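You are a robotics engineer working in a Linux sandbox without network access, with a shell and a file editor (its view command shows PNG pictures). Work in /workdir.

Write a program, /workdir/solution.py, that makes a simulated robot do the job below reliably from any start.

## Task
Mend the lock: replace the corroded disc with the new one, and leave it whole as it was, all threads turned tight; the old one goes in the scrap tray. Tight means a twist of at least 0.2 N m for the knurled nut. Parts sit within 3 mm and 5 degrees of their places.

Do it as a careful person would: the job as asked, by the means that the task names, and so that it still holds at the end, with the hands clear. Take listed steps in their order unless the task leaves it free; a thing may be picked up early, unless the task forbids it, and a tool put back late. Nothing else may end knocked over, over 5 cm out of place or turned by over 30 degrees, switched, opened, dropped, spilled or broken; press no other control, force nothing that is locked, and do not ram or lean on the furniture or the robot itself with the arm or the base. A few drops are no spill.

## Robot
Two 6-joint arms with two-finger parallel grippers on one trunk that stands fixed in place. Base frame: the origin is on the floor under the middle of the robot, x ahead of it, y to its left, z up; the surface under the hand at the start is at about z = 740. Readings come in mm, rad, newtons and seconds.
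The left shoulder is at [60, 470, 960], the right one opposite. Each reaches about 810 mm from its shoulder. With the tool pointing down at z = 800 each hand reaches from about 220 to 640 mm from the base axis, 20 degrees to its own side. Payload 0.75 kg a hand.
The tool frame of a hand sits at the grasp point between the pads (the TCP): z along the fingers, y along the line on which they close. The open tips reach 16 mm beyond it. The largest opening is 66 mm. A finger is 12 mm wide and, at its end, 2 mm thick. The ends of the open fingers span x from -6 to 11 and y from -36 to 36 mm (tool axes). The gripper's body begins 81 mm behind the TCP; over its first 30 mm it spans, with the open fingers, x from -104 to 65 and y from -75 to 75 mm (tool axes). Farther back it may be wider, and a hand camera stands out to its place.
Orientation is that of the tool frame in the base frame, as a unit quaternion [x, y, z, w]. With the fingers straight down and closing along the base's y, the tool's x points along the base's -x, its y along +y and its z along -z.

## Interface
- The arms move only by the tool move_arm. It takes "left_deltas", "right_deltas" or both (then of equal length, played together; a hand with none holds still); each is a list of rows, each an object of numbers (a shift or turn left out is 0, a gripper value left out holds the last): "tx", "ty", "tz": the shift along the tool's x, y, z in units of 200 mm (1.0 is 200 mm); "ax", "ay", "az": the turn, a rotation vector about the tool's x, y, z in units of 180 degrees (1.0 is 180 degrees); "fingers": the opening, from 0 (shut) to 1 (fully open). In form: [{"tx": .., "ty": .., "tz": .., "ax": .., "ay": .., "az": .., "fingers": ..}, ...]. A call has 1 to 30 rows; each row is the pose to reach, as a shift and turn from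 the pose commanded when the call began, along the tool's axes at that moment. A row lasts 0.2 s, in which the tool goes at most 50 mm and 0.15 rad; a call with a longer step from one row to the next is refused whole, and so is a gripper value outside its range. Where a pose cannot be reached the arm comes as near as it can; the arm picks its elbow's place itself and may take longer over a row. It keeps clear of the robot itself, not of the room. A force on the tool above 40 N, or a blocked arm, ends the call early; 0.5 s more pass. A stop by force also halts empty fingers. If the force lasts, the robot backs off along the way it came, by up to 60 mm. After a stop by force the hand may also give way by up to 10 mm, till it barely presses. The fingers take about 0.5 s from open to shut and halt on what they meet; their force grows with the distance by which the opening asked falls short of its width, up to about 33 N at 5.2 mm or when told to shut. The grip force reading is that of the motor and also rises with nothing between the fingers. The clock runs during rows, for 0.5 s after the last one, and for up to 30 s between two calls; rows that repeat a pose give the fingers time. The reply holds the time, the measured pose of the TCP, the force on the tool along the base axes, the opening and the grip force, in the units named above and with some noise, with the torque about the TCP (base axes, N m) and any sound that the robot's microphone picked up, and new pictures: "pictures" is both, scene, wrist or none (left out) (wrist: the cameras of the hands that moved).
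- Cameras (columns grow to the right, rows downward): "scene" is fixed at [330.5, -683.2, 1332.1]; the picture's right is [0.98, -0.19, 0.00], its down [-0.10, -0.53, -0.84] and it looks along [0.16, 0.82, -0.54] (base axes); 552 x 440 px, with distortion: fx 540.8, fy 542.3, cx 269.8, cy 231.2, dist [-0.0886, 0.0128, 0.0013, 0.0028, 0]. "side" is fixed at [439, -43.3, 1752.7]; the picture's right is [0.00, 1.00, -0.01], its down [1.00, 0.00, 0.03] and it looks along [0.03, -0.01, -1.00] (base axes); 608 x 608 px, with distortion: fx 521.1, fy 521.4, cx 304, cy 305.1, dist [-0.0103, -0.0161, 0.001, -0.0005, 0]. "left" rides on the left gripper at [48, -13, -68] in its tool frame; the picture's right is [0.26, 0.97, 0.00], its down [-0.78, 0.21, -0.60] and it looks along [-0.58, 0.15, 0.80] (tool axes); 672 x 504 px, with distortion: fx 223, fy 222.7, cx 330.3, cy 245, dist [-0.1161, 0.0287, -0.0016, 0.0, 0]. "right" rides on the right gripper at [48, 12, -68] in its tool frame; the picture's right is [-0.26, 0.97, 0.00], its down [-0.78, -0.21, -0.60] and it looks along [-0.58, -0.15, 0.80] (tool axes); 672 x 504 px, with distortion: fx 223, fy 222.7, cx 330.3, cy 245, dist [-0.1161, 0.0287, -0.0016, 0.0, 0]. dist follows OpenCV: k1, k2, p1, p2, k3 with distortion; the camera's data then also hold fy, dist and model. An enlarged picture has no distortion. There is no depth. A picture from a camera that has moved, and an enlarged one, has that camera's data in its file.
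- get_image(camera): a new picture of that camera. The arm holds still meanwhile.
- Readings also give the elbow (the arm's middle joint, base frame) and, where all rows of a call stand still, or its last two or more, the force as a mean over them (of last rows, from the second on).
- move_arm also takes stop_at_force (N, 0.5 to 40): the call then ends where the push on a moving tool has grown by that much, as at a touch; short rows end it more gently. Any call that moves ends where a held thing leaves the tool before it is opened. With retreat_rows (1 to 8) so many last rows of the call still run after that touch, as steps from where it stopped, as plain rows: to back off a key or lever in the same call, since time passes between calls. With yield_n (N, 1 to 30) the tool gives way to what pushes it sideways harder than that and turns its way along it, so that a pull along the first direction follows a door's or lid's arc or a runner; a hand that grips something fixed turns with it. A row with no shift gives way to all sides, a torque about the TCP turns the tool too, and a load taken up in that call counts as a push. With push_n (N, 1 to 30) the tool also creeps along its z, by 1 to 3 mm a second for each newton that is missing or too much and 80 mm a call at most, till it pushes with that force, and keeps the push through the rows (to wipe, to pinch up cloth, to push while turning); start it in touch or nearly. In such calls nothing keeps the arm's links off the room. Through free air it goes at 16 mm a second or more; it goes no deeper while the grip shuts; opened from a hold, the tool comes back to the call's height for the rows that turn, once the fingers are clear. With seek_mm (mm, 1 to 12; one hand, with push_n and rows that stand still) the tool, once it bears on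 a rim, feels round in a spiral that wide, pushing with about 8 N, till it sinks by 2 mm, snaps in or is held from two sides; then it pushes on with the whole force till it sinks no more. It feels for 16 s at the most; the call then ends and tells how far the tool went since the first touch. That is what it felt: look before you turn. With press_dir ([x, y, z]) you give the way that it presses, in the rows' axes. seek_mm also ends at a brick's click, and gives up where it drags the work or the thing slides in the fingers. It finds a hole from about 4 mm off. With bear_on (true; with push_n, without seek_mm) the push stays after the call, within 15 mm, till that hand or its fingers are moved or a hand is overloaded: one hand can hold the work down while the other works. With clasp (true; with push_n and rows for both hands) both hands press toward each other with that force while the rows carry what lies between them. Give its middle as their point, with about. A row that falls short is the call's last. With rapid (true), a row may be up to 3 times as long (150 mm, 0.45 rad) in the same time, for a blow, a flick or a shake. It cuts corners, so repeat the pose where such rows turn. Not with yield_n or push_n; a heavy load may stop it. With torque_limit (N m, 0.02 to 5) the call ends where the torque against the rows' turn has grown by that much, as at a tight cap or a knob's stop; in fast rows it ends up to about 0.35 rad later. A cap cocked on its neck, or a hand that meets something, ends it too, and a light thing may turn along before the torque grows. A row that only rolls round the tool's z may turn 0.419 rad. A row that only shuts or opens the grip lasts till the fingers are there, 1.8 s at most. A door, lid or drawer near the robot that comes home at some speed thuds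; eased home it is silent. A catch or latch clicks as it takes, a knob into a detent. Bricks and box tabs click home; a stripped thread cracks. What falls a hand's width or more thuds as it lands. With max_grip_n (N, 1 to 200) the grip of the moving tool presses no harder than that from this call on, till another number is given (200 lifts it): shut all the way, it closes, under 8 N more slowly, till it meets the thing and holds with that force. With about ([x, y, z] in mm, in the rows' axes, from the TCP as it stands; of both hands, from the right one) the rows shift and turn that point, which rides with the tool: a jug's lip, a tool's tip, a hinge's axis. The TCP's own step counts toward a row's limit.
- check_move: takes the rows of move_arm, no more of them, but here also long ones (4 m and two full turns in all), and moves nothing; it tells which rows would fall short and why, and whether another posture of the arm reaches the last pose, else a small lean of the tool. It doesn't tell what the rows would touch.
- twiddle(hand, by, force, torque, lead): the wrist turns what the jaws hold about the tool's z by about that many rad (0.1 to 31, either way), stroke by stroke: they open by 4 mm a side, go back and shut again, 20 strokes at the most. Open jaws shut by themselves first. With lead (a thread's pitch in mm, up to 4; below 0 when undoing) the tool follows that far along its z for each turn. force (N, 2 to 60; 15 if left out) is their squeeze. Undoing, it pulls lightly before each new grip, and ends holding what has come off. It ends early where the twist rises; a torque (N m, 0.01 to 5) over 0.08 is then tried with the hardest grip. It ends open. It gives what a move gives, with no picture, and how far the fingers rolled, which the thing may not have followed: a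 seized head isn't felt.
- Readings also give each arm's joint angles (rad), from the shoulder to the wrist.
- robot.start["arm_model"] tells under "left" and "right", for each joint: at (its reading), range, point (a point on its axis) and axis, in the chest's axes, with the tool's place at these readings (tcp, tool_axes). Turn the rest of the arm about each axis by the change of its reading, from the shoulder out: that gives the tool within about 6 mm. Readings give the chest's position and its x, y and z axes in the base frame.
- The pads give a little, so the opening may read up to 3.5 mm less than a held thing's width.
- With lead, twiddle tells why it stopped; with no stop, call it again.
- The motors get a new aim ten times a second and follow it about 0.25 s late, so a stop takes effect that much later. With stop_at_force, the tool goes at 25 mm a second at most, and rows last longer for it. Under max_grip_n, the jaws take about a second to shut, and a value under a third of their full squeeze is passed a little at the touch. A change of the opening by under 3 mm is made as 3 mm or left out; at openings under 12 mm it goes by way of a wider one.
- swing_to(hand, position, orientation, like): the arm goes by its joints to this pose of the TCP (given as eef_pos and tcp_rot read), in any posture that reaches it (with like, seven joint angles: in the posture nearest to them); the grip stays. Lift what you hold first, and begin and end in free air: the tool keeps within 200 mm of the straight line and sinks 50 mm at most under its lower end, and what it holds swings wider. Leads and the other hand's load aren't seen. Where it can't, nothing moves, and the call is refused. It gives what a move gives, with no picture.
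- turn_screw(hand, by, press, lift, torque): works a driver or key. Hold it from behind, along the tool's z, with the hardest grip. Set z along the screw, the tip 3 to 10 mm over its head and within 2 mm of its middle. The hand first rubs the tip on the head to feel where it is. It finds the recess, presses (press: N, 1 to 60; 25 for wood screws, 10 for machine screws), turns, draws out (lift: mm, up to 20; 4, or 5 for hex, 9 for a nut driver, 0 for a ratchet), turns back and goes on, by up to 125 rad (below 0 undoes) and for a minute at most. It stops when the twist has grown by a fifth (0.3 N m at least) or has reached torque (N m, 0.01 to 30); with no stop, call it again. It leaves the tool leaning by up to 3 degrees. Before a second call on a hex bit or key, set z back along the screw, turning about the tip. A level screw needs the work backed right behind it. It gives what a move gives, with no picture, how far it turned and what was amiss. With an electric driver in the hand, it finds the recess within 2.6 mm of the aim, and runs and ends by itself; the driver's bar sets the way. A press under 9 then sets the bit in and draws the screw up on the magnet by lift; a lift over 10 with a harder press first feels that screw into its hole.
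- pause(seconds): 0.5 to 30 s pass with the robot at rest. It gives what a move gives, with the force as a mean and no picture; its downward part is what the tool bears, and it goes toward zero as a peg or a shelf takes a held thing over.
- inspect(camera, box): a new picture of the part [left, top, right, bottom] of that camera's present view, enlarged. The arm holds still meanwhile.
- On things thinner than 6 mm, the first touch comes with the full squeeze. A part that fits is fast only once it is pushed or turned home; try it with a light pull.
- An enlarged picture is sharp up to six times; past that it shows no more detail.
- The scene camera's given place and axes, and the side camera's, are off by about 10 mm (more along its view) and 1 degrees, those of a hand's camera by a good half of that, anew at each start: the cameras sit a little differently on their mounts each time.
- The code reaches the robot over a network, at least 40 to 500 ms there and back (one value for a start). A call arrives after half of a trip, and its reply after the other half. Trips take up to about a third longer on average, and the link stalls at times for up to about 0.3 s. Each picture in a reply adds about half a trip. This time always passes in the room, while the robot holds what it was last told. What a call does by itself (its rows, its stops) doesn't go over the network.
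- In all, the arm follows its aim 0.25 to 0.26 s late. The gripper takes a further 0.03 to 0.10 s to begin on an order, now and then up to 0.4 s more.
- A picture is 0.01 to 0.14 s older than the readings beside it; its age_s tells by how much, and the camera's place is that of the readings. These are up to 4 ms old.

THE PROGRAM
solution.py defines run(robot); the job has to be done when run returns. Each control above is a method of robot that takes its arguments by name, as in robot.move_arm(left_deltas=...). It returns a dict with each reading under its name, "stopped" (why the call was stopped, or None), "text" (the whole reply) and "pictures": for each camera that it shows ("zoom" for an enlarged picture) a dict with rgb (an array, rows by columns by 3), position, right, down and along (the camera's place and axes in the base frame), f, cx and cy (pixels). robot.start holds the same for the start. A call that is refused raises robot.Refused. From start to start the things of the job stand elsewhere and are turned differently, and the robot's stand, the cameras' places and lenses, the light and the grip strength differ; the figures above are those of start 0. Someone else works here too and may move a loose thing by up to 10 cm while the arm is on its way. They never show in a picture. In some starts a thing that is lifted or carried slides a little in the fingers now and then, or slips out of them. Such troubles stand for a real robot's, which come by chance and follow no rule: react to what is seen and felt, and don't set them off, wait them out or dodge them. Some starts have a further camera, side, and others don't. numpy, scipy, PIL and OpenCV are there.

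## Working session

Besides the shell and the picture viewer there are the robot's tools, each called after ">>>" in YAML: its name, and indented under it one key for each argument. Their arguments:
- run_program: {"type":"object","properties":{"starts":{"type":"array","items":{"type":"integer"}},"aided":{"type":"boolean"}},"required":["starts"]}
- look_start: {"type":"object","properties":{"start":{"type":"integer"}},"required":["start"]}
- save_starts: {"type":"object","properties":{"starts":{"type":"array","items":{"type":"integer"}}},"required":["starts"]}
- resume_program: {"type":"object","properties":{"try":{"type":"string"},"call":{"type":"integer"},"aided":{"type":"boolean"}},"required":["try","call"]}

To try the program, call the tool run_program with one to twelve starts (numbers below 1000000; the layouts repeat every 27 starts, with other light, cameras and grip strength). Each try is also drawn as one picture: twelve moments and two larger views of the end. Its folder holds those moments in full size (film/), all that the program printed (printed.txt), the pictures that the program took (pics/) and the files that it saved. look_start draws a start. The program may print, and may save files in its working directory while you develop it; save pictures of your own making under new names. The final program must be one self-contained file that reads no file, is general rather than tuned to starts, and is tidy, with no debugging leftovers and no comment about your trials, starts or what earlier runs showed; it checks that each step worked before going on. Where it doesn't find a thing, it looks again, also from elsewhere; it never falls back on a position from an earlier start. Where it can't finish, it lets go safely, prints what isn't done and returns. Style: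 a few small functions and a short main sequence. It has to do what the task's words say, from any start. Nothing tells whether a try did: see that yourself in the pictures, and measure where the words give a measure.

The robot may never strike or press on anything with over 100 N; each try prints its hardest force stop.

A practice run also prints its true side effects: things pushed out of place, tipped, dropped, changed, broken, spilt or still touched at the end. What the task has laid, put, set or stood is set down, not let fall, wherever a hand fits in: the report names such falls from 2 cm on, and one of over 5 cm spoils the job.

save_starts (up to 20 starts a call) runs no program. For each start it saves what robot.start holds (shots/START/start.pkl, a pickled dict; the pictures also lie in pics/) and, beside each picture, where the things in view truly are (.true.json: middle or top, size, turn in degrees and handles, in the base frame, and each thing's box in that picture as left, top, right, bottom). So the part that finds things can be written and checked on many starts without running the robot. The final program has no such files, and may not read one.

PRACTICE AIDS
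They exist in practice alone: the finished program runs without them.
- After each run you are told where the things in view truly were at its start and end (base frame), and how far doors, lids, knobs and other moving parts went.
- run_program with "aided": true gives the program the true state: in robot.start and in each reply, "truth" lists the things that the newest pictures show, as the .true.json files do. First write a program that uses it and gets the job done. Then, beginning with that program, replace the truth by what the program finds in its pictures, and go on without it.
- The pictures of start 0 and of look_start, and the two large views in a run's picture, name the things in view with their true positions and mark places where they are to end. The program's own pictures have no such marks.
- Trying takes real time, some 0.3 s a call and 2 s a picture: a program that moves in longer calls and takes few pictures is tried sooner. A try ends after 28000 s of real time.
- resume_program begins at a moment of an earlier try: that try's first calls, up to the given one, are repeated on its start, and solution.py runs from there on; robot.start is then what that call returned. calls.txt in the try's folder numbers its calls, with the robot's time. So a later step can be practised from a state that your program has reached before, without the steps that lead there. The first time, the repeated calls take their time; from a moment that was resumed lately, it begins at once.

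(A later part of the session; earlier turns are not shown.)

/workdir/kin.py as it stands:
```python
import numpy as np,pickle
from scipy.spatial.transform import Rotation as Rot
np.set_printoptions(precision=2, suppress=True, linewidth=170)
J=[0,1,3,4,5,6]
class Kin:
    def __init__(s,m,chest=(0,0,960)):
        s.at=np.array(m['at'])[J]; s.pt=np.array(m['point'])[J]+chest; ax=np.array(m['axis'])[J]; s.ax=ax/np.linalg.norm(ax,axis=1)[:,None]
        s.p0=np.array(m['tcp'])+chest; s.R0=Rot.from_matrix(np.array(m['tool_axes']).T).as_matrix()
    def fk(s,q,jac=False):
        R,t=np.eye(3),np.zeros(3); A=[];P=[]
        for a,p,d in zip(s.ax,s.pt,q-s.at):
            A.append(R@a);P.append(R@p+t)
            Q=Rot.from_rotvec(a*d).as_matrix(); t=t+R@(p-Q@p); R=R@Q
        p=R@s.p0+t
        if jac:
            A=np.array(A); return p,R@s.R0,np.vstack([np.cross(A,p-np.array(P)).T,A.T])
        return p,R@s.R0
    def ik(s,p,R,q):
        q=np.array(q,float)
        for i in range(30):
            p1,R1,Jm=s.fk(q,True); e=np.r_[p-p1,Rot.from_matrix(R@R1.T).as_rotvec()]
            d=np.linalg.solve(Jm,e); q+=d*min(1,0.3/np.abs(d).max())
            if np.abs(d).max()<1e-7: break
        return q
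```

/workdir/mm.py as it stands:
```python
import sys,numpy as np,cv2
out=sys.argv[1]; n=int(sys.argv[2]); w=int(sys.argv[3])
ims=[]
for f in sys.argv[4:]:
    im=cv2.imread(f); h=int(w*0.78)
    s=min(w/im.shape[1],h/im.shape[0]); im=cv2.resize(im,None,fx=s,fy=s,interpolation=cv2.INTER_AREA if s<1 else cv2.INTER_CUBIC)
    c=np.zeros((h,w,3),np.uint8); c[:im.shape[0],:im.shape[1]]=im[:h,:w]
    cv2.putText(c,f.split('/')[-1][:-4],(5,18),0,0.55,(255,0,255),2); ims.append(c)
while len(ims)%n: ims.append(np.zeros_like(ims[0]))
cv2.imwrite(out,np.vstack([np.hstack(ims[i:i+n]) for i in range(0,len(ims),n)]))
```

>>> run_program:
  starts: [0]
  aided: true

```text
start 0: the program ran to its end; ended at 76 s after 68 calls; force stops 1, the hardest at 48 N; side effects: lk knob1 is still touched; picture: runs/006_start0/film.png
truly, at the start (base frame, mm): disc middle [322.0, 194.0, 746.0], turned -169.0 degrees; lock cover middle [467.0, 22.0, 781.0], turned -90.0 degrees; knurled nut middle [467.0, -52.0, 797.0], turned -90.0 degrees; lock knob middle [467.0, 95.0, 799.0], turned -90.0 degrees; lock knob middle [467.0, 49.0, 799.0], turned -90.0 degrees; lock knob middle [467.0, 3.0, 799.0], turned -90.0 degrees; scrap top [553.0, 272.0, 744.0], turned -88.0 degrees; scrap tray middle [553.0, 272.0, 751.0], turned -88.0 degrees; leaflet middle [678.0, -100.0, 873.0], turned -75.0 degrees
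truly, at the end (base frame, mm): disc middle [322.0, 194.0, 746.0], turned -169.0 degrees; lock cover middle [467.0, 22.0, 781.0], turned -90.0 degrees; knurled nut middle [467.0, -52.0, 797.0], turned -90.0 degrees; lock knob middle [467.0, 95.0, 799.0], turned -90.0 degrees; lock knob middle [467.0, 49.0, 800.0], turned -27.0 degrees; lock knob middle [467.0, 3.0, 799.0], turned -90.0 degrees; scrap top [553.0, 272.0, 744.0], turned -88.0 degrees; leaflet middle [678.0, -100.0, 873.0], turned -75.0 degrees; scrap tray middle [553.0, 272.0, 751.0], turned -88.0 degrees
.04 -0.08  0.03] w 65.5 0.0 q [0.801, 0.777, 0.0, 0.904, 0.002, 1.286, 0.002] 
 left t 38.7 p [481.5  33.4 927.6] p-c [ -8.5  13.4 -22.4] rot-c [-1.71 -1.37  0.21] F [ 1.6 -0.4  0.9] T [0.08 0.09 0.01] w 65.5 0.0 q [0.803, 1.047, 0.0, 0.298, 0.003, 1.67, 0.002] 
 left t 42.8 p [454.7  71.8 858.4] p-c [-12.3  11.8 -41.6] rot-c [-0.23 -0.11 -0.23] F [ 8.3 -7.2  0.6] T [0.08 0.12 0.  ] w 65.5 0.0 q [0.789, 0.853, 0.0, 0.899, 0.002, 1.386, 0.785] 
 left t 48.0 p [455.6  51.8 848.5] p-c [-11.4  11.8 -31.5] rot-c [-0.84 -0.73  0.05] F [-3.5  3.8 -1.1] T [-0.1  -0.01  0.05] w 65.5 0.1 q [0.778, 0.827, 0.0, 0.99, 0.106, 1.21, -0.826] 
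 left t 52.8 p [430.6  92.4 829.7] p-c [ -9.4  12.4 -40.3] rot-c [-0.62 -0.24 -0.04] F [ 2.7 -2.9 -1.5] T [-0.08 -0.05  0.01] w 65.5 0.0 q [0.794, 0.747, 0.0, 1.199, 0.003, 1.185, 0.442] 
 left t 56.5 p [459.6  15.8 830.5] p-c [ -7.4  12.8 -19.5] rot-c [-1.41 -1.36  0.37] F [-5.8  6.3  1.3] T [ 0.13  0.07 -0.01] w 65.5 0.0 q [0.84, 0.908, 0.0, 0.906, 0.035, 1.126, -0.215] 
 left t 58.7 p [451.2  30.9 826.1] p-c [ 121.2 -219.1 -123.9] rot-c [ -7.91  -9.31 -30.39] F [-5.3  5.8  0.9] T [-0.04 -0.09  0.01] w 65.5 0.0 q [0.834, 0.836, 0.0, 1.059, 0.033, 1.04, -0.236] stopped in row 3 (left hand): the force on the tool passed its limit at 48 N (the readings are from after the stop); the commanded pose is now the measured one
 right t 62.5 p [462.3 -54.6 902.3] p-c [-4.7 -2.6  2.3] rot-c [-0.02  0.26  0.35] F [-8.4 -8.4 -0.6] T [ 0.14 -0.21  0.13] w 65.9 0.2 q [0.799, 0.745, 0.0, 0.962, 0.003, 1.265, -0.01] 
 right t 64.6 p [468.2 -42.4 914.7] p-c [-21.8 -22.4 -35.3] rot-c [ 0.37 -0.22  0.92] F [-12.3 -11.5  -4.4] T [ 0.15 -0.33  0.19] w 65.9 0.6 q [0.808, 0.834, 0.0, 0.756, 0.003, 1.407, -0.012] 
 right t 66.5 p [468.5 -42.3 914.9] p-c [  1.5 -12.3  14.9] rot-c [ 1.49 -3.3  46.9 ] F [-11.3 -11.8  -4. ] T [ 0.17 -0.3   0.2 ] w 65.9 0.3 q [0.806, 0.834, 0.0, 0.752, 0.003, 1.408, -0.012] 
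 right t 68.4 p [468.9 -42.2 914.9] p-c [  1.9 -42.2  34.9] rot-c [ -3.29   1.36 -43.07] F [-10.2 -10.4  -3. ] T [ 0.13 -0.22  0.2 ] w 65.9 0.3 q [0.806, 0.836, 0.0, 0.75, 0.003, 1.408, -0.012] 
 right t 70.6 p [461.8 -45.6 906. ] p-c [-5.2  6.4 56. ] rot-c [ 4.84 -4.2  -6.16] F [2.6 6.4 5.7] T [ 0.1  -0.02  0.17] w 65.9 0.2 q [0.813, 0.834, 0.0, 0.778, 0.0, 1.417, 0.134] 
 right t 75.1 p [ 287.3 -309.8  973.5] p-c [-42.7  20.2  23.5] rot-c [ 4.95 -4.73 -7.24] F [3.3 2.5 1.2] T [ 0.05 -0.15  0.01] w 65.9 0.1 q [0.6, -0.298, 0.0, 2.182, 0.019, 1.138, 0.195]
```

```bash
cd /workdir; cut -c1-130,150-330 runs/006_start0/printed.txt | tail -17; ls runs/006_start0/pics/*.png | xargs -n1 basename | tr '\n' ' '; python3 mm.py v/a.png 4 420 $(ls runs/006_start0/pics/*_zoom.png | head -12)
```

```text
 right t 25.0 p [ 327.8 -330.1  948.6] p-c [-2.2 -0.1 -1.4] rot-c [0.27 0.31 0.16] F [ 0.9  1.6 -0.5] T [-0.01 -0.01  0.  ] w 25.91, 0.0, 2.079, 0.009, 1.176, -0.054] 
 right t 27.7 p [ 327.7 -330.2  948.7] p-c [-2.3 -0.2 -1.3] rot-c [0.35 0.45 0.16] F [ 2.2  2.3 -0.5] T [ 0.   -0.01  0.04] w 0.0 1, 0.0, 2.079, 0.009, 1.176, -0.054] 
 right t 30.4 p [ 327.7 -330.2  948.8] p-c [-2.3 -0.2 -1.2] rot-c [0.38 0.34 0.13] F [ 0.2  0.4 -1. ] T [-0.04  0.    0.05] w 65.91, 0.0, 2.079, 0.009, 1.176, -0.054] 
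 left t 33.3 p [329.1 231.9 939.4] p-c [ -0.9   1.9 -10.6] rot-c [0.85 0.96 0.09] F [-0.1  0.8 -3.2] T [-0.09 -0.06  0.02] w 65.5 , 0.0, 1.871, 0.002, 1.204, 0.201] 
 left t 36.5 p [467.5  49.3 903.2] p-c [0.5 0.3 3.2] rot-c [-0.15 -0.02  0.27] F [-6.3  8.2 -0.3] T [-0.04 -0.08  0.03] w 65.5 0.0.0, 0.904, 0.002, 1.286, 0.002] 
 left t 38.7 p [481.5  33.4 927.6] p-c [ -8.5  13.4 -22.4] rot-c [-1.71 -1.37  0.21] F [ 1.6 -0.4  0.9] T [0.08 0.09 0.01] w 65.5 , 0.0, 0.298, 0.003, 1.67, 0.002] 
 left t 42.8 p [454.7  71.8 858.4] p-c [-12.3  11.8 -41.6] rot-c [-0.23 -0.11 -0.23] F [ 8.3 -7.2  0.6] T [0.08 0.12 0.  ] w 65.5 , 0.0, 0.899, 0.002, 1.386, 0.785] 
 left t 48.0 p [455.6  51.8 848.5] p-c [-11.4  11.8 -31.5] rot-c [-0.84 -0.73  0.05] F [-3.5  3.8 -1.1] T [-0.1  -0.01  0.05] w 65827, 0.0, 0.99, 0.106, 1.21, -0.826] 
 left t 52.8 p [430.6  92.4 829.7] p-c [ -9.4  12.4 -40.3] rot-c [-0.62 -0.24 -0.04] F [ 2.7 -2.9 -1.5] T [-0.08 -0.05  0.01] w 65747, 0.0, 1.199, 0.003, 1.185, 0.442] 
 left t 56.5 p [459.6  15.8 830.5] p-c [ -7.4  12.8 -19.5] rot-c [-1.41 -1.36  0.37] F [-5.8  6.3  1.3] T [ 0.13  0.07 -0.01] w 6508, 0.0, 0.906, 0.035, 1.126, -0.215] 
 left t 58.7 p [451.2  30.9 826.1] p-c [ 121.2 -219.1 -123.9] rot-c [ -7.91  -9.31 -30.39] F [-5.3  5.8  0.9] T [-0.04 -0.09  0.0134, 0.836, 0.0, 1.059, 0.033, 1.04, -0.236] stopped in row 3 (left hand): the force on the tool passed its limit at 48 N (the readings are from after the stop); the commanded pose i
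 right t 62.5 p [462.3 -54.6 902.3] p-c [-4.7 -2.6  2.3] rot-c [-0.02  0.26  0.35] F [-8.4 -8.4 -0.6] T [ 0.14 -0.21  0.13] w 65.95, 0.0, 0.962, 0.003, 1.265, -0.01] 
 right t 64.6 p [468.2 -42.4 914.7] p-c [-21.8 -22.4 -35.3] rot-c [ 0.37 -0.22  0.92] F [-12.3 -11.5  -4.4] T [ 0.15 -0.33  0.19] , 0.834, 0.0, 0.756, 0.003, 1.407, -0.012] 
 right t 66.5 p [468.5 -42.3 914.9] p-c [  1.5 -12.3  14.9] rot-c [ 1.49 -3.3  46.9 ] F [-11.3 -11.8  -4. ] T [ 0.17 -0.3   0.2 ] , 0.834, 0.0, 0.752, 0.003, 1.408, -0.012] 
 right t 68.4 p [468.9 -42.2 914.9] p-c [  1.9 -42.2  34.9] rot-c [ -3.29   1.36 -43.07] F [-10.2 -10.4  -3. ] T [ 0.13 -0.22  0.2806, 0.836, 0.0, 0.75, 0.003, 1.408, -0.012] 
 right t 70.6 p [461.8 -45.6 906. ] p-c [-5.2  6.4 56. ] rot-c [ 4.84 -4.2  -6.16] F [2.6 6.4 5.7] T [ 0.1  -0.02  0.17] w 65.9 0.0.0, 0.778, 0.0, 1.417, 0.134] 
 right t 75.1 p [ 287.3 -309.8  973.5] p-c [-42.7  20.2  23.5] rot-c [ 4.95 -4.73 -7.24] F [3.3 2.5 1.2] T [ 0.05 -0.15  0.01] w 6298, 0.0, 2.182, 0.019, 1.138, 0.195] 
000_left.png 000_right.png 000_scene.png 000_side.png 005_left.png 006_zoom.png 008_left.png 009_zoom.png 012_left.png 013_zoom.png 015_left.png 016_zoom.png 020_right.png 021_zoom.png 024_right.png 025_zoom.png 027_right.png 028_zoom.png 031_right.png 032_zoom.png 034_zoom.png 035_zoom.png 039_left.png 040_zoom.png 043_left.png 044_zoom.png 046_left.png 047_zoom.png 050_left.png 051_zoom.png 053_left.png 055_zoom.png 057_left.png 058_zoom.png 062_right.png 063_zoom.png 066_right.png 067_zoom.png 069_right.png 070_zoom.png 072_right.png 073_zoom.png 076_right.png 077_zoom.png 079_zoom.png 080_zoom.png 
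```

View /workdir/v/a.png

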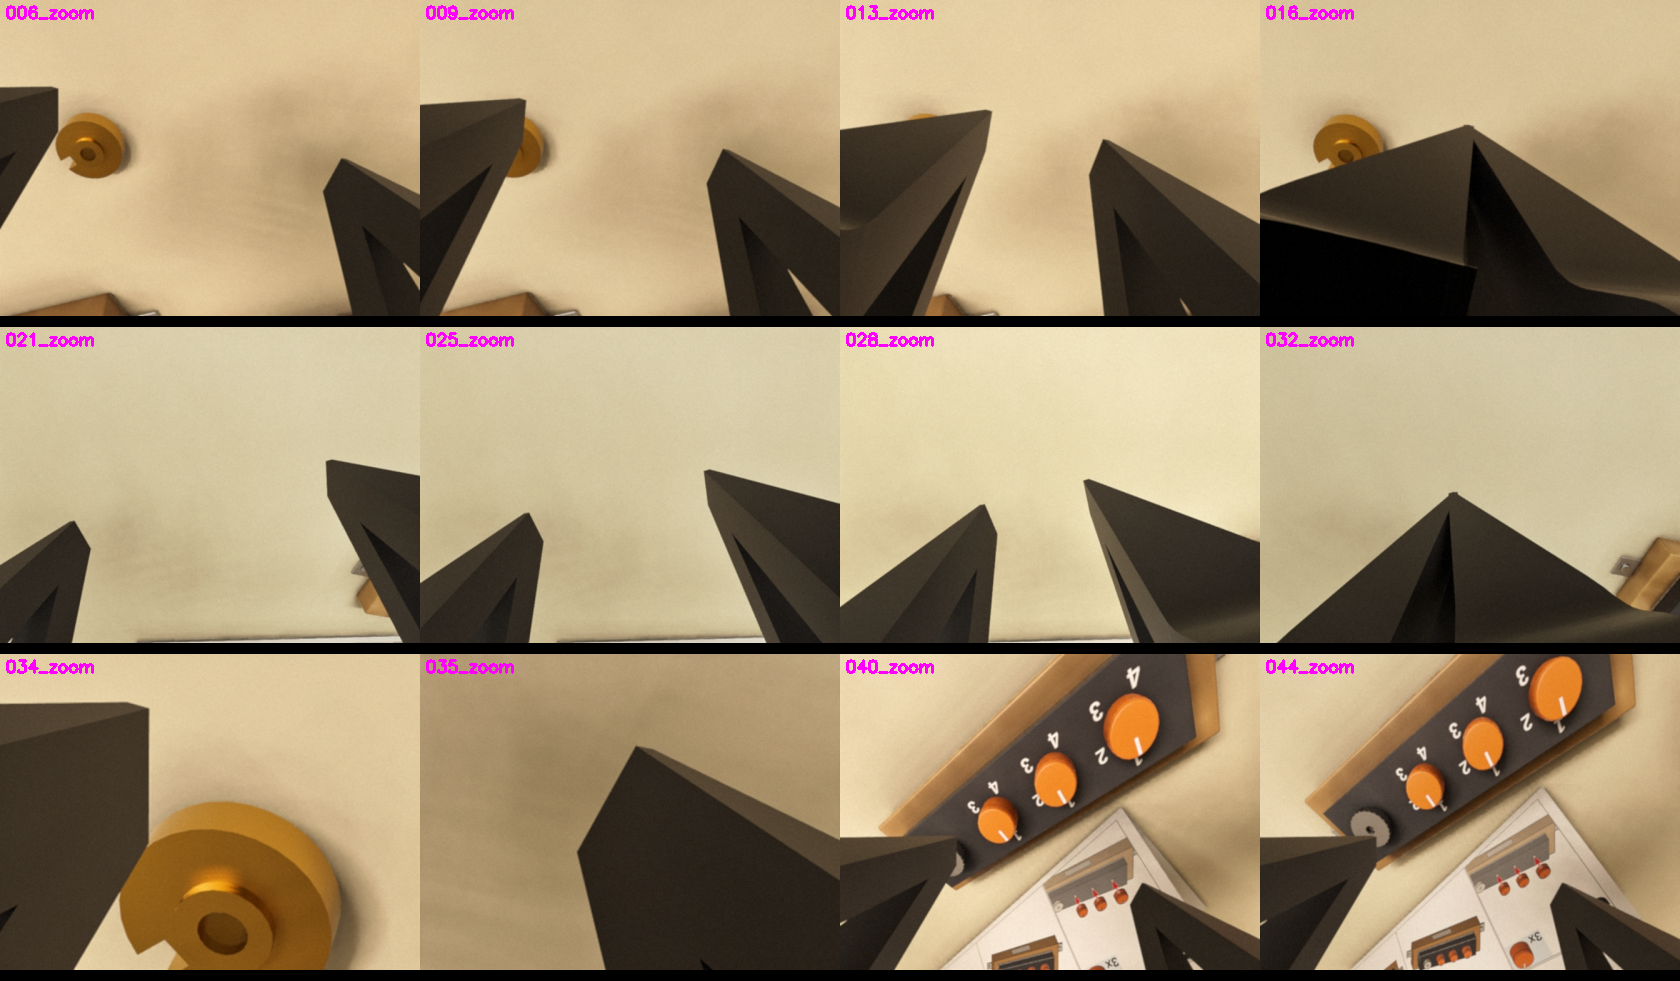

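```bash
cd /workdir; cat > an3.py <<'E'
from kin import *
import cv2,json
from scipy.optimize import least_squares
def load(f):
    d=json.load(open(f[:-4]+'.json')); d['rgb']=cv2.imread(f)[:,:,::-1].copy(); return d
for n in (6,9,13,16,21,25,28,32,34,35):
    p=load(f'runs/006_start0/pics/{n:03d}_zoom.png'); g=cv2.GaussianBlur(p['rgb'][:,:,0],(0,0),1)
    m=(g<115).astype(np.uint8)
    cs,_=cv2.findContours(m,cv2.RETR_EXTERNAL,cv2.CHAIN_APPROX_NONE)
    print(n,p['f'],p['cx'],p['cy'])
    for c in sorted(cs,key=lambda c:c[:,0,0].mean()):
        if cv2.contourArea(c)>8000: print('   ',[tuple(v) for v in cv2.approxPolyDP(c,1.6,True)[:,0].tolist() if 1<v[0]<670 and v[1]<502 or 1])
E
python3 an3.py; grep -o " w [0-9.]* [0-9.]*" runs/006_start0/printed.txt | head -12 | tr '\n' ' '
```

```text
6 559.6 322.5 337.7
    [(91, 142), (85, 140), (0, 141), (0, 363), (92, 209)]
    [(546, 254), (517, 305), (561, 490), (560, 499), (544, 501), (538, 505), (671, 505), (671, 463), (646, 424), (647, 421), (671, 442), (671, 312), (557, 256)]
9 559.6 322.5 337.7
    [(154, 158), (0, 168), (0, 505), (31, 505), (125, 303), (158, 241), (160, 240), (162, 243), (164, 256), (172, 250), (173, 242), (168, 239), (164, 230), (167, 211), (165, 199), (168, 161)]
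    [(484, 239), (461, 287), (459, 297), (489, 460), (495, 505), (628, 505), (591, 439), (590, 432), (658, 505), (671, 505), (671, 332), (493, 240)]
13 559.6 322.5 337.7
    [(241, 179), (226, 177), (0, 208), (0, 505), (134, 505), (231, 241)]
    [(421, 224), (400, 276), (399, 285), (423, 505), (671, 505), (671, 359), (429, 225)]
16 559.6 322.5 337.7
    [(0, 310), (0, 505), (671, 505), (670, 417), (335, 201), (327, 201), (320, 205), (211, 239), (203, 239), (198, 230), (195, 243), (170, 248), (165, 238), (160, 236), (154, 229), (148, 228), (145, 230), (158, 240), (162, 248), (159, 254), (151, 256), (150, 250), (144, 242), (132, 239), (125, 243), (124, 250), (134, 260), (133, 262)]
21 559.6 322.5 337.7
    [(119, 311), (107, 314), (0, 381), (0, 505), (12, 505), (17, 498), (19, 499), (17, 505), (114, 505), (144, 357)]
    [(522, 215), (525, 272), (575, 368), (579, 379), (577, 386), (582, 385), (589, 400), (588, 405), (572, 426), (572, 429), (586, 409), (592, 405), (644, 505), (671, 505), (671, 238), (535, 213)]
25 559.6 322.5 337.7
    [(174, 298), (164, 300), (0, 410), (0, 505), (173, 505), (196, 350), (196, 341)]
    [(456, 230), (462, 286), (555, 505), (671, 505), (671, 283), (466, 229)]
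28 559.6 322.5 337.7
    [(231, 285), (221, 287), (0, 448), (0, 505), (236, 505), (250, 329)]
    [(391, 246), (403, 301), (461, 474), (466, 477), (477, 505), (671, 505), (671, 344), (636, 333), (398, 244)]
32 559.6 322.5 337.7
    [(28, 504), (671, 505), (671, 393), (651, 412), (645, 423), (635, 432), (624, 454), (607, 453), (594, 448), (515, 393), (321, 272), (314, 265), (306, 265)]
34 1754.4 950.4 701.3
    [(235, 87), (203, 78), (0, 81), (0, 505), (117, 505), (183, 391), (225, 324), (236, 303), (237, 89)]
35 1762.0 -354.6 416.3
    [(345, 147), (251, 316), (296, 504), (671, 505), (671, 298), (370, 152)]
 w 65.9 0.1  w 65.9 0.1  w 65.9 0.1  w 46.1 0.1  w 25.9 0.0  w 0.0 26.3  w 65.5 0.1  w 65.9 0.0  w 46.1 0.0  w 25.9 0.0  w 0.0 25.7  w 65.9 0.1 
```

```bash
cd /workdir; cat > an4.py <<'E'
from kin import *
import cv2,json
from scipy.optimize import least_squares
def load(f):
    d=json.load(open(f[:-4]+'.json')); d['rgb']=cv2.imread(f)[:,:,::-1].copy(); return d
# columns right, down, along in tool frame
def camR(s):
    M=np.array([[0.256*s,0.967,0],[-0.776,0.206*s,-0.596],[-0.576,0.153*s,0.803]]).T
    return Rot.from_matrix(M).as_matrix()
obs={ # side,w: finger(-y): A,B,A', far, outer ; finger(+y)
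(1,65.9):[[(92,142),(92,209),(85,140),(0,363),(0,141)],[(546,254),(517,305),(557,256),(561,490),(671,312)]],
(1,25.9):[[(241,179),(231,241),(229,177),(134,505),(0,208)],[(421,224),(399,281),(429,225),(423,505),(671,359)]],
(-1,65.9):[[(119,311),(145,354),(107,314),(114,505),(0,381)],[(522,215),(525,272),(533,213),(644,505),(671,238)]],
(-1,46.1):[[(174,298),(197,345),(164,300),(173,505),(0,410)],[(456,230),(462,286),(466,229),(555,505),(671,283)]],
(-1,25.9):[[(231,285),(250,331),(221,287),(236,505),(0,448)],[(391,246),(403,301),(398,244),(471,505),(671,344)]]}
def pr(P,s,c): 
    Q=(P-c[:3])@(camR(s)@Rot.from_rotvec(c[3:]).as_matrix()); return Q[:,:2]/Q[:,2:]*559.6+[322.5,337.7]
def res(x):
    g=x[:9]; out=[]
    for (s,w),fs in obs.items():
        c=x[9:15] if s>0 else x[15:21]
        for sg,o in zip((-1,1),fs):
            A=np.array([6,0,16.]);B=np.array([g[0],0,g[1]]);A2=np.array([g[2],g[3],16]);F=B+20*np.array([g[4],g[5],-1]);O=A2+20*np.array([g[6],g[7],-1])
            P=np.array([A,B,A2,F,O]);P[:,1]=(P[:,1]+w/2+g[8])*sg
            u=pr(P,s,c);o=np.array(o,float)
            out+=list((u[:3]-o[:3]).ravel()*[1,1,1,1,.4,.4])
            for a,b in((1,3),(2,4)):
                d=u[b]-u[a];d/=np.linalg.norm(d);e=o[b]-u[a];out.append(d[0]*e[1]-d[1]*e[0])
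    return np.r_[out,x[12:15]/0.01,x[18:21]/0.01,(x[9:12]-[48,-13,-68])/20,(x[15:18]-[48,13,-68])/20]
x=np.r_[-6,16,6,2,-.2,0,.2,.4,0,48,-13,-68,0,0,0,48,13,-68,0,0,0]
r=least_squares(res,x,loss='soft_l1');np.set_printoptions(precision=3);print(r.x[:9],r.x[9:15],r.x[15:],np.sqrt(np.mean(r.fun**2)))
E
python3 an4.py
```

```text
[-3.897 16.04   6.01   1.547 -0.354  0.092  0.195  0.443  0.334] [ 36.419  -9.985 -59.393  -0.001   0.001   0.008] [ 48.026  13.508 -62.488  -0.001  -0.001   0.001] 0.6806538488109274
```

```bash
cd /workdir; cat > src/geo.py <<'E'
import cv2
import numpy as np
from scipy.optimize import least_squares
from scipy.spatial import ConvexHull
from scipy.spatial.transform import Rotation

UP = np.array([0.0, 0.0, 1.0])


def pose(place=(0, 0, 0), axes=np.eye(3)):
    matrix = np.eye(4)
    matrix[:3, :3], matrix[:3, 3] = axes, place
    return matrix


def turn(vector):
    return Rotation.from_rotvec(vector).as_matrix()


def upright(place, yaw=0.0):
    return pose(place, turn(UP * yaw))


def nudge(step):
    return pose(step[:3], turn(step[3:6]))


def inverse(matrix):
    return np.linalg.inv(matrix)


def carried(matrix, points):
    return np.asarray(points, float) @ matrix[:3, :3].T + matrix[:3, 3]


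def gap(start, end):
    """Shift and turn, along the room's axes, from one pose to another."""
    twist = Rotation.from_matrix(end[:3, :3] @ start[:3, :3].T).as_rotvec()
    return np.r_[end[:3, 3] - start[:3, 3], twist]


def unit(vectors):
    return vectors / np.maximum(np.linalg.norm(vectors, axis=-1, keepdims=True), 1e-9)


class View:
    """A picture with its lens; points are given in the camera's frame."""

    def __init__(self, picture):
        self.rgb = np.asarray(picture["rgb"])
        self.focal = np.array([picture["f"], picture.get("fy", picture["f"])], float)
        self.centre = np.array([picture["cx"], picture["cy"]], float)
        self.dist = np.array(picture.get("dist", [0] * 5), float)
        axes = np.array([picture["right"], picture["down"], picture["along"]], float).T
        self.read = pose(picture["position"], Rotation.from_matrix(axes).as_matrix())
        self.size = np.array(self.rgb.shape[1::-1])
        self.tone = cv2.GaussianBlur(np.sqrt(self.rgb.astype(np.float32) + 8) * 16, (0, 0), 0.9)

    def pixels(self, points):
        flat = points[..., :2] / np.maximum(points[..., 2:], 1.0)
        x, y = flat[..., 0], flat[..., 1]
        k1, k2, p1, p2, _ = self.dist
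        r2 = np.minimum(x * x + y * y, 9.0)
        radial = 1 + r2 * (k1 + k2 * r2)
        bent = np.stack([x * radial + 2 * p1 * x * y + p2 * (r2 + 2 * x * x),
                         y * radial + 2 * p2 * x * y + p1 * (r2 + 2 * y * y)], -1)
        return bent * self.focal + self.centre

    def rays(self, pixels):
        pixels = np.asarray(pixels, float).reshape(-1, 2)
        rays = np.c_[(pixels - self.centre) / self.focal, np.ones(len(pixels))]
        for _ in range(20):
            rays[:, :2] += 0.8 * (pixels - self.pixels(rays * 100)) / self.focal
        return rays

    def shows(self, pixels, margin=2):
        return ((pixels > margin) & (pixels < self.size - 1 - margin)).all(-1)

    def sample(self, pixels, image=None):
        image = self.tone if image is None else image
        grid = pixels.reshape(-1, pixels.shape[-2], 2).astype(np.float32)
        found = cv2.remap(image, grid, None, cv2.INTER_LINEAR, borderMode=cv2.BORDER_REPLICATE)
        return found.reshape(pixels.shape[:-1] + image.shape[2:])
E
cat > dev.py <<'E'
import json,pickle,sys,glob
import numpy as np,cv2
np.set_printoptions(precision=2, suppress=True, linewidth=170)
def load(f):
    d=json.load(open(f[:-4]+'.json')); d['rgb']=cv2.imread(f)[:,:,::-1].copy(); return d
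def use(*names):
    g=sys._getframe(1).f_globals
    for n in names: exec(compile(open(f'/workdir/src/{n}.py').read(),n,'exec'),g)
def dots(im,uv,c,r=1):
    for p in np.asarray(uv).reshape(-1,2):
        if np.isfinite(p).all() and np.abs(p).max()<5000: cv2.circle(im,(int(p[0]*16),int(p[1]*16)),int(r*16),c,-1,cv2.LINE_AA,4)
def sheet(fn,ims,n=3,w=560,labels=None):
    out=[]
    for k,im in enumerate(ims):
        h=int(w*0.76); s=min(w/im.shape[1],h/im.shape[0]); im=cv2.resize(im,None,fx=s,fy=s,interpolation=cv2.INTER_AREA if s<1 else cv2.INTER_CUBIC)
        c=np.zeros((h,w,3),np.uint8); c[:im.shape[0],:im.shape[1]]=im[:h,:w]
        if labels: cv2.putText(c,str(labels[k]),(5,18),0,0.55,(255,0,255),2)
        out.append(c)
    while len(out)%n: out.append(np.zeros_like(out[0]))
    cv2.imwrite(fn,np.vstack([np.hstack(out[i:i+n]) for i in range(0,len(out),n)])[:,:,::-1])
E
cat > src/edges.py <<'E'


def line(start, end, spacing=3.0):
    """Points along an edge, each with its direction."""
    start, end = np.array(start, float), np.array(end, float)
    count = max(2, round(np.linalg.norm(end - start) / spacing))
    share = (np.arange(count)[:, None] + 0.5) / count
    return np.c_[start + share * (end - start), np.tile(unit(end - start), (count, 1))]


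def circle(radius, height, count=48, middle=(0, 0)):
    angle = np.arange(count) * 2 * np.pi / count
    cos, sin, zero = np.cos(angle), np.sin(angle), np.zeros(count)
    return np.c_[middle[0] + radius * cos, middle[1] + radius * sin, zero + height, -sin, cos, zero]


def rectangle(half_x, half_y, height, spacing=3.0):
    corners = [(half_x * a, half_y * b, height) for a, b in ((1, 1), (-1, 1), (-1, -1), (1, -1))]
    return np.vstack([line(corners[i - 1], corners[i], spacing) for i in range(4)])


def placed(matrix, edges):
    return np.c_[carried(matrix, edges[:, :3]), edges[:, 3:] @ matrix[:3, :3].T]


def block(half_x, half_y, low, high):
    return np.array([(a * half_x, b * half_y, z) for a in (-1, 1) for b in (-1, 1) for z in (low, high)], float)


def drum(radius, low, high, middle=(0, 0)):
    return np.vstack([circle(radius, z, 16, middle)[:, :3] for z in (low, high)])


def hidden(points, solids):
    """Which points lie behind one of these convex solids, seen from the origin."""
    blocked = np.zeros(len(points), bool)
    for corners in solids:
        planes = ConvexHull(corners).equations
        slope = points @ planes[:, :3].T
        cross = -planes[:, 3] / np.where(np.abs(slope) < 1e-9, 1e-9, slope)
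        enter = np.where(slope < 0, cross, 0).max(1)
        leave = np.where(slope >= 0, cross, np.inf).min(1)
        blocked |= (enter < leave) & (enter < 1 - 0.5 / np.linalg.norm(points, axis=1))
    return blocked


def across(view, edges):
    """Where edges lie in the picture, and the direction across them."""
    spots = view.pixels(edges[..., :3])
    along = unit(view.pixels(edges[..., :3] + 0.1 * edges[..., 3:]) - spots)
    return spots, np.stack([along[..., 1], -along[..., 0]], -1)


def edge_offsets(view, spots, normals, reach, faint=2.5):
    """How far across each spot the nearest clear change of colour lies."""
    steps = np.arange(-reach - 2, reach + 3.0)
    tracks = spots[:, None] + steps[None, :, None] * normals[:, None]
    sideways = normals[:, None, ::-1] * [1, -1]
    profile = sum(view.sample(tracks + k * sideways) for k in (-2.0, 0.0, 2.0)) / 3
    change = np.linalg.norm(profile[:, 2:] - profile[:, :-2], axis=2) / 2
    before, here, after = change[:, :-2], change[:, 1:-1], change[:, 2:]
    peaks = (here >= before) & (here > after) & (here > faint)
    merit = peaks * np.sqrt(here) * np.exp(-(steps[2:-2] / reach) ** 2)
    best, rows = merit.argmax(1), np.arange(len(spots))
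    a, b, c = before[rows, best], here[rows, best], after[rows, best]
    offsets = steps[2:-2][best] + 0.5 * (a - c) / np.minimum(a - 2 * b + c, -1e-6)
    return offsets, np.where(merit[rows, best] > 0, b, 0.0)


def fit_edges(view, start, outline, leeway, reaches):
    """Move a pose (thing to camera) till the thing's outline lies on the picture's edges.

    outline(pose) gives the edges that can be seen, in the thing's frame; leeway says how far
    the start may be wrong (mm, rad). Returns the pose and the share of the outline that was found.
    """
    step, share = np.zeros(6), 0.0
    leeway = np.array(leeway, float)
    for reach in reaches:
        edges = outline(start @ nudge(step))
        spots, normals = across(view, placed(start @ nudge(step), edges))
        shown = view.shows(spots, 4)
        edges, spots, normals = edges[shown], spots[shown], normals[shown]
        if len(edges) < 12:
            return start, 0.0
        offsets, strength = edge_offsets(view, spots, normals, reach)
        aims = spots + offsets[:, None] * normals
        trust = np.minimum(strength / 8, 1.0)

        def misses(step):
            return ((view.pixels(carried(start @ nudge(step), edges[:, :3])) - aims) * normals).sum(1)

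        scale = max(0.6, reach / 3)
        miss = misses(step)
        slopes = np.array([(misses(step + d) - miss) / d.max() for d in np.diag([1e-2] * 3 + [1e-4] * 3)]).T
        change = np.zeros(6)
        for _ in range(8):
            weight = trust / (1 + ((miss + slopes @ change) / scale) ** 2) ** 2 / (3 * scale ** 2)
            normal = slopes.T @ (slopes * weight[:, None]) + np.diag(leeway ** -2)
            change = -np.linalg.solve(normal, slopes.T @ (weight * miss) + step / leeway ** 2)
        step = step + change
        share = np.mean((strength > 0) & (np.abs(misses(step)) < 1.2))
    return start @ nudge(step), share


def best_shift(view, start, edges, shifts, width=3.0):
    """Of these shifts (thing's frame), the pose whose edges part the most unlike colours."""
    seen = placed(start, edges)
    _, normals = across(view, seen)
    spots = view.pixels(seen[None, :, :3] + (shifts @ start[:3, :3].T)[:, None])
    change = np.linalg.norm(view.sample(spots + width * normals) - view.sample(spots - width * normals), axis=2)
    merit = (np.sqrt(np.minimum(change, 120)) * view.shows(spots)).mean(1)
    return start @ pose(shifts[merit.argmax()])


def lattice(reach, spacing):
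    spans = [np.arange(-(r // spacing), r // spacing + 1) * spacing for r in reach]
    return np.stack(np.meshgrid(*spans, indexing="ij"), -1).reshape(-1, 3)
E
cat > an5.py <<'E'
from dev import *
use('geo','edges')
def finger_edges(w):
    out=[]
    for sg in (-1,1):
        A=np.array([5,0,16.]);B=np.array([-4.9,0,16]);A2=np.array([5,1.55,16]);F=B+18*np.array([-.354,.092,-1]);O=A2+18*np.array([.195,.443,-1])
        P=np.array([A,B,A2,F,O]);P[:,1]=(P[:,1]+w/2+0.33)*sg
        out+=[line(P[0],P[1],0.7),line(P[1],P[3],1.2),line(P[2],P[4],1.2)]
    return np.vstack(out)
def camT(s):
    M=np.array([[0.256*s,0.967,0],[-0.776,0.206*s,-0.596],[-0.576,0.153*s,0.803]]).T
    return pose([47.6,-12.7*s,-67.6],Rotation.from_matrix(M).as_matrix())
if __name__=='__main__':
  res={1:[],-1:[]};ims=[]
  for s in range(27):
    d=pickle.load(open(f'shots/{s}/start.pkl','rb'))
    for c,sg in (('left',1),('right',-1)):
        v=View(d['pictures'][c]); E=finger_edges(65.9)
        T=best_shift(v,inverse(camT(sg)),E,lattice([15,15,15],1.5),2)
        T,sh=fit_edges(v,T,lambda T:E,[10,10,10,.005,.005,.005],[5,4,3,2])
        res[sg].append(np.r_[inverse(T)[:3,3],sh])
  for sg in res: r=np.array(res[sg]); print(r[:8],'\n',np.median(r,0),r.mean(0),r.std(0),r.min(0),r.max(0))
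  for n,w,sg in ((6,65.9,1),(9,46.1,1),(13,25.9,1),(21,65.9,-1),(25,46.1,-1),(28,25.9,-1)):
    v=View(load(f'runs/006_start0/pics/{n:03d}_zoom.png')); E=finger_edges(w)
    T=best_shift(v,inverse(camT(sg)),E,lattice([15,15,15],1.5),4)
    T,sh=fit_edges(v,T,lambda T:E,[10,10,10,.005,.005,.005],[8,5,3,2]); print(n,inverse(T)[:3,3],sh)
E
time python3 an5.py
```

```text
[[ 35.2   -9.7  -59.28   0.94]
 [ 52.58 -11.59 -77.91   1.  ]
 [ 41.2   -5.24 -62.1    0.84]
 [ 40.46 -14.54 -62.71   1.  ]
 [ 45.32 -10.39 -68.71   0.91]
 [ 39.62 -16.4  -71.22   1.  ]
 [ 42.34 -13.42 -63.11   1.  ]
 [ 45.53 -13.04 -70.8    0.9 ]] 
 [ 42.35 -11.59 -68.17   0.98] [ 43.63 -11.42 -67.94   0.95] [5.28 2.89 5.54 0.09] [ 33.61 -17.16 -79.76   0.53] [ 54.71  -5.24 -58.01   1.  ]
[[ 46.66  13.6  -62.28   0.94]
 [ 49.7   15.65 -71.97   0.89]
 [ 41.33  13.62 -63.82   0.94]
 [ 50.19  13.07 -68.95   0.91]
 [ 46.56  12.44 -67.35   0.83]
 [ 44.34   9.06 -69.68   0.91]
 [ 46.31  13.72 -81.36   0.99]
 [ 42.09   9.51 -72.5    0.95]] 
 [ 45.36  13.17 -68.95   0.94] [ 44.33  12.6  -68.82   0.92] [4.6  3.   4.98 0.08] [ 35.75   5.79 -81.36   0.61] [ 53.83  18.94 -56.     1.  ]
6 [ 35.41  -9.95 -59.62] 1.0
9 [ 35.69  -9.99 -60.39] 1.0
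13 [ 35.77 -10.12 -60.87] 1.0
21 [ 47.01  13.57 -62.79] 1.0
25 [ 47.36  13.66 -63.53] 1.0
28 [ 47.6   13.69 -64.12] 1.0
real	0m8.026s
user	0m6.437s
sys	0m1.078s
```

```bash
cd /workdir; cat > an6.py <<'E'
from dev import *
use('geo','edges')
from an5 import camT
def finger_solids(w):
    out=[]
    for sg in (-1,1):
        P=np.array([[6,-1,17],[-6,-1,17],[6,3,17],[-6,3,17],[21,3,-58],[-33,3,-58],[21,38,-58],[-33,38,-58.]]);P[:,1]=(P[:,1]+w/2)*sg; out.append(P)
    return out
KY=(72,26,-20)
def model(g):
    wx,wy,wz,kr,kz,nr,nz=g
    E=[rectangle(27,104,50),rectangle(wx,wy,wz),circle(nr,nz,48,(0,-74))]+[circle(kr,kz,48,(0,y)) for y in KY]
    S=[block(27,104,32,50),block(wx,wy,0,wz),drum(14,50,64,(0,-74))]+[drum(12.5,51,67,(0,y)) for y in KY]
    return np.vstack(E),S
g0=[42,124,30,11.5,68,14,64]
E,S=model(g0)
ims=[]
HE={1:[35.4,-9.95,-59.6],-1:[47,13.6,-62.8]}
for n,sg in ((39,1),(43,1),(46,1),(50,1),(53,1),(62,-1)):
    v=View(load(f'runs/006_start0/pics/{n:03d}_{"left" if sg>0 else "right"}.png'))
    he=camT(sg); tool=v.read@inverse(he); he[:3,3]=HE[sg]; cam=tool@he
    F=[carried(inverse(he),s) for s in finger_solids(66)]
    def outline(T): return E[~hidden(carried(T,E[:,:3]),[carried(T,s) for s in S]+F)]
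    T=inverse(cam)@pose([467,22.5,740])
    T=best_shift(v,T,outline(T),lattice([24,24,24],2),2)
    T,sh=fit_edges(v,T,outline,[20,20,20,.1,.1,.1],[12,10,8,6,4,3,2])
    true=pose([467,22.5,740])@inverse(T)@inverse(he); d=gap(tool,true); print(n,sh,tool[:3,3],d[:3],np.degrees(d[3:]))
    vz=View(load(sorted(f for f in glob.glob('runs/006_start0/pics/*zoom.png') if int(f.split('/')[-1][:3])>n)[0]))
    T,sh=fit_edges(vz,T,outline,[20,20,20,.1,.1,.1],[4,3,2])
    true=pose([467,22.5,740])@inverse(T)@inverse(he); d=gap(tool,true); print('  ',sh,tool[:3,3],d[:3],np.degrees(d[3:]))
    im=vz.rgb.copy(); dots(im,vz.pixels(carried(T,outline(T)[:,:3])),(0,255,0)); ims.append(im)
sheet('v/a.png',ims[:4],2,760)
E
time python3 an6.py
```

```text
39 0.5829694323144105 [467.67  48.82 903.46] [ 4.64 -4.36 -1.06] [ 2.42  0.98 -1.29]
   0.65625 [467.67  48.82 903.46] [ 1.82 -2.9   0.38] [ 1.69 -0.29 -1.57]
43 0.7661795407098121 [481.27  32.97 926.12] [-7.35 -0.83  1.57] [ 0.9  -5.   -0.43]
   0.7142857142857143 [481.27  32.97 926.12] [-5.62 -2.37  0.13] [ 1.49 -4.15 -0.51]
46 0.5814977973568282 [454.59  71.4  858.51] [ 4.02 -4.07  7.9 ] [ 0.59  1.45 -1.92]
   0.45224719101123595 [454.59  71.4  858.51] [ 4.34 -6.07  7.18] [ 1.55  1.72 -1.77]
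50 0.6882845188284519 [455.3   51.07 848.78] [ 0.83 -0.89 -1.84] [ 0.49 -1.41 -1.88]
   0.7219626168224299 [455.3   51.07 848.78] [ 0.14 -1.11 -1.7 ] [ 0.86 -1.99 -1.87]
53 0.6508620689655172 [430.21  92.06 829.9 ] [-3.41 -1.36  2.73] [ 0.24 -1.09 -2.56]
   0.706140350877193 [430.21  92.06 829.9 ] [-2.66 -2.05  2.26] [ 0.64 -0.55 -2.55]
62 0.6576354679802956 [461.95 -53.52 902.36] [-6.63 -4.46 -0.04] [ 2.14 -2.03 -0.87]
   0.7561576354679803 [461.95 -53.52 902.36] [-7.16 -4.23 -0.3 ] [ 1.87 -2.06 -0.98]
real	0m8.925s
user	0m5.695s
sys	0m2.691s
```

View /workdir/v/a.png

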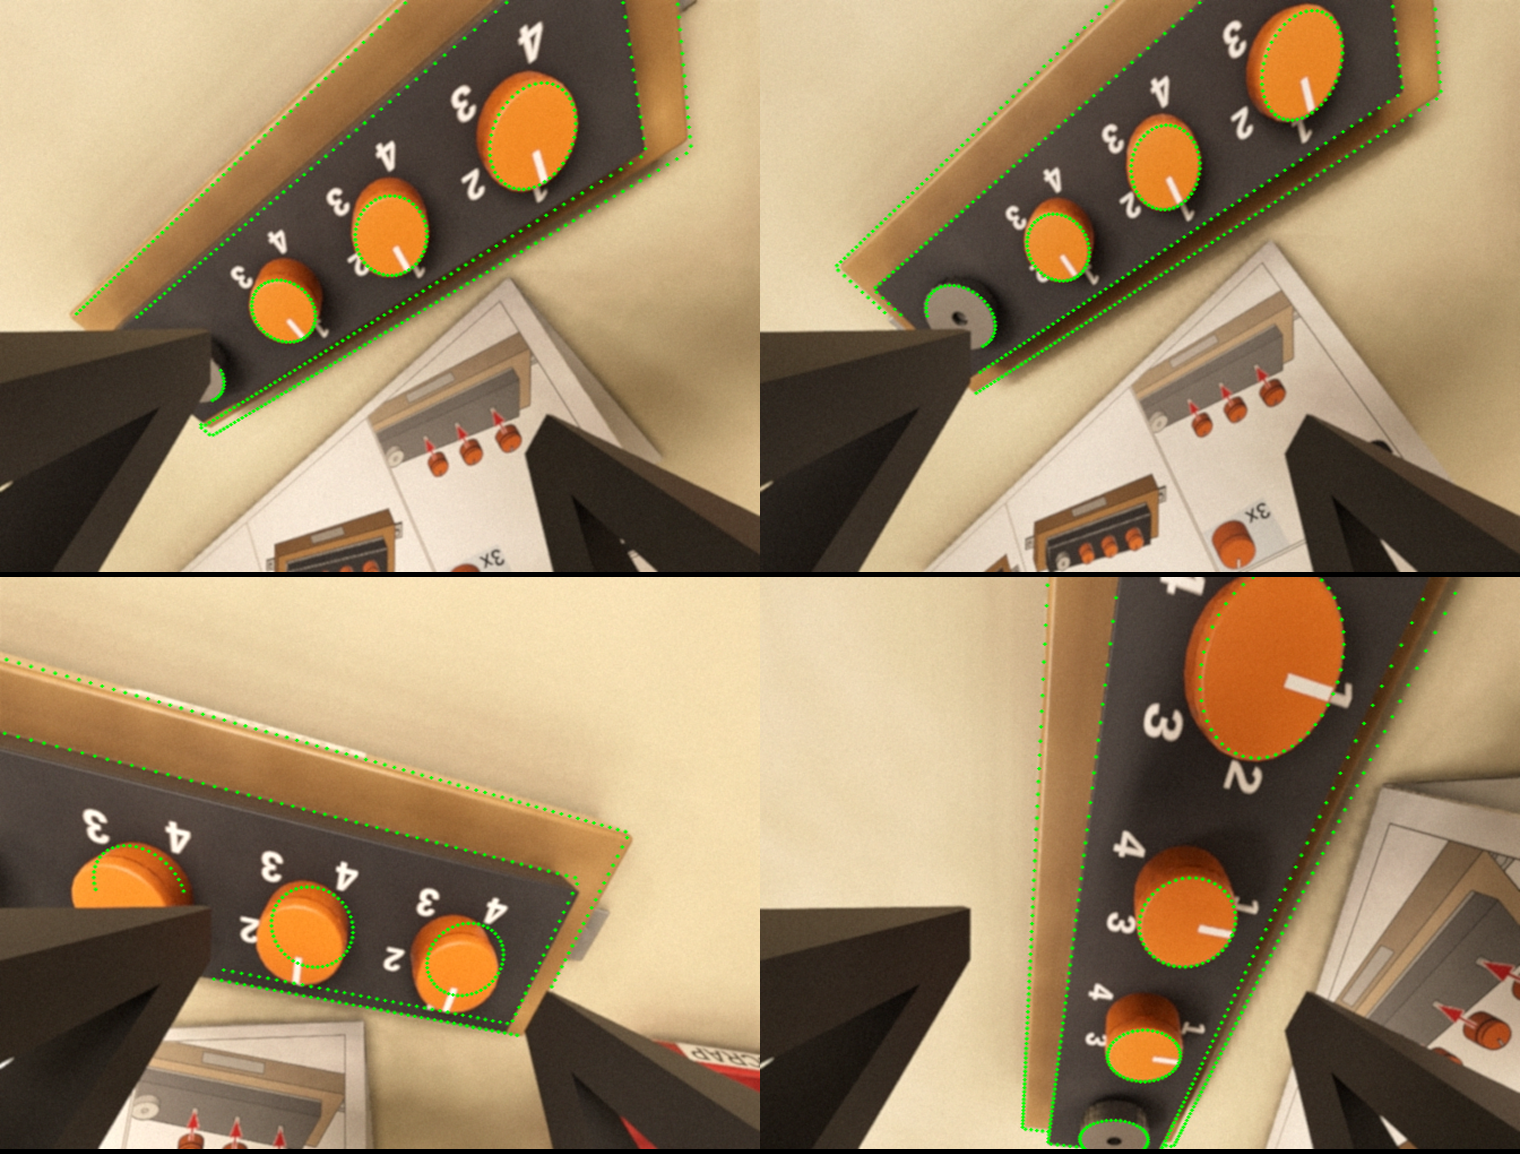

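```bash
cd /workdir; cat > an7.py <<'E'
from dev import *
use('geo','edges')
v=View(load('runs/003_start0/pics/003_zoom.png'))
T=inverse(v.read)@pose([467,22.5,740])
E=rectangle(27,104,50,2)
T=best_shift(v,T,np.vstack([E]+[circle(11.8,67,48,(0,y)) for y in (72,26,-20)]),lattice([30,30,0],1),2)
T,sh=fit_edges(v,T,lambda T:E,[20,20,20,.02,.02,.1],[4,3,2,2]); print(sh)
def flat(v,T,z,s=8,hx=46,hy=128):
    X,Y=np.meshgrid(np.arange(-hx*s,hx*s+1)/s,np.arange(-hy*s,hy*s+1)/s,indexing='ij')
    return v.sample(v.pixels(carried(T,np.stack([X,Y,X*0+z],-1))),v.rgb)
im=flat(v,T,50,6); b=im[:,:,2].astype(float)
n,lab,st,cen=cv2.connectedComponentsWithStats((b>130).astype(np.uint8))
for i in range(1,n):
    c=cen[i][::-1]/6-[46,128]
    if 100<st[i,4]<2000 and abs(c[0])<26 and abs(c[1])<100:
        k=min((72,26,-20),key=lambda y:abs(y-c[1])); print(k,c-[0,k],st[i,4]/36,st[i,2:4]/6,np.hypot(*(c-[0,k])))
cv2.imwrite('v/a.png',im[:,:,::-1])
E
python3 an7.py
```

```text
1.0
-20 [-16.01   9.22] 26.38888888888889 [6.17 7.83] 18.475381869147775
26 [-16.     9.22] 26.416666666666668 [6.17 7.83] 18.468497738295753
72 [-15.96   9.16] 25.11111111111111 [6.17 7.83] 18.400754086179393
-20 [-14.13 -11.83] 26.055555555555557 [5.83 8.17] 18.42824430808118
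26 [-14.06 -11.78] 25.72222222222222 [5.67 8.17] 18.346284432883124
72 [-14.05 -11.8 ] 25.38888888888889 [5.67 8.  ] 18.351868427085964
-20 [ -6.01 -41.96] 3.0277777777777777 [4.  6.5] 42.39008146966278
-20 [  6.2  -17.11] 26.27777777777778 [5.5 8. ] 18.196703984761044
26 [  6.24 -17.02] 24.77777777777778 [5.67 8.  ] 18.13268060902142
72 [  6.32 -17.04] 24.63888888888889 [5.5  7.83] 18.171717749573556
-20 [7.59 1.04] 16.11111111111111 [2.  8.5] 7.6648023558718
26 [7.68 1.93] 16.694444444444443 [2.   8.67] 7.915372271285827
72 [7.74 2.74] 16.97222222222222 [2.   8.67] 8.216179493409253
-20 [18.91  0.3 ] 13.305555555555555 [4.83 7.33] 18.90800866930522
26 [18.84  0.33] 13.222222222222221 [4.83 7.33] 18.843910974629953
72 [19.15  0.33] 12.666666666666666 [4.83 7.33] 19.15189174318412
```

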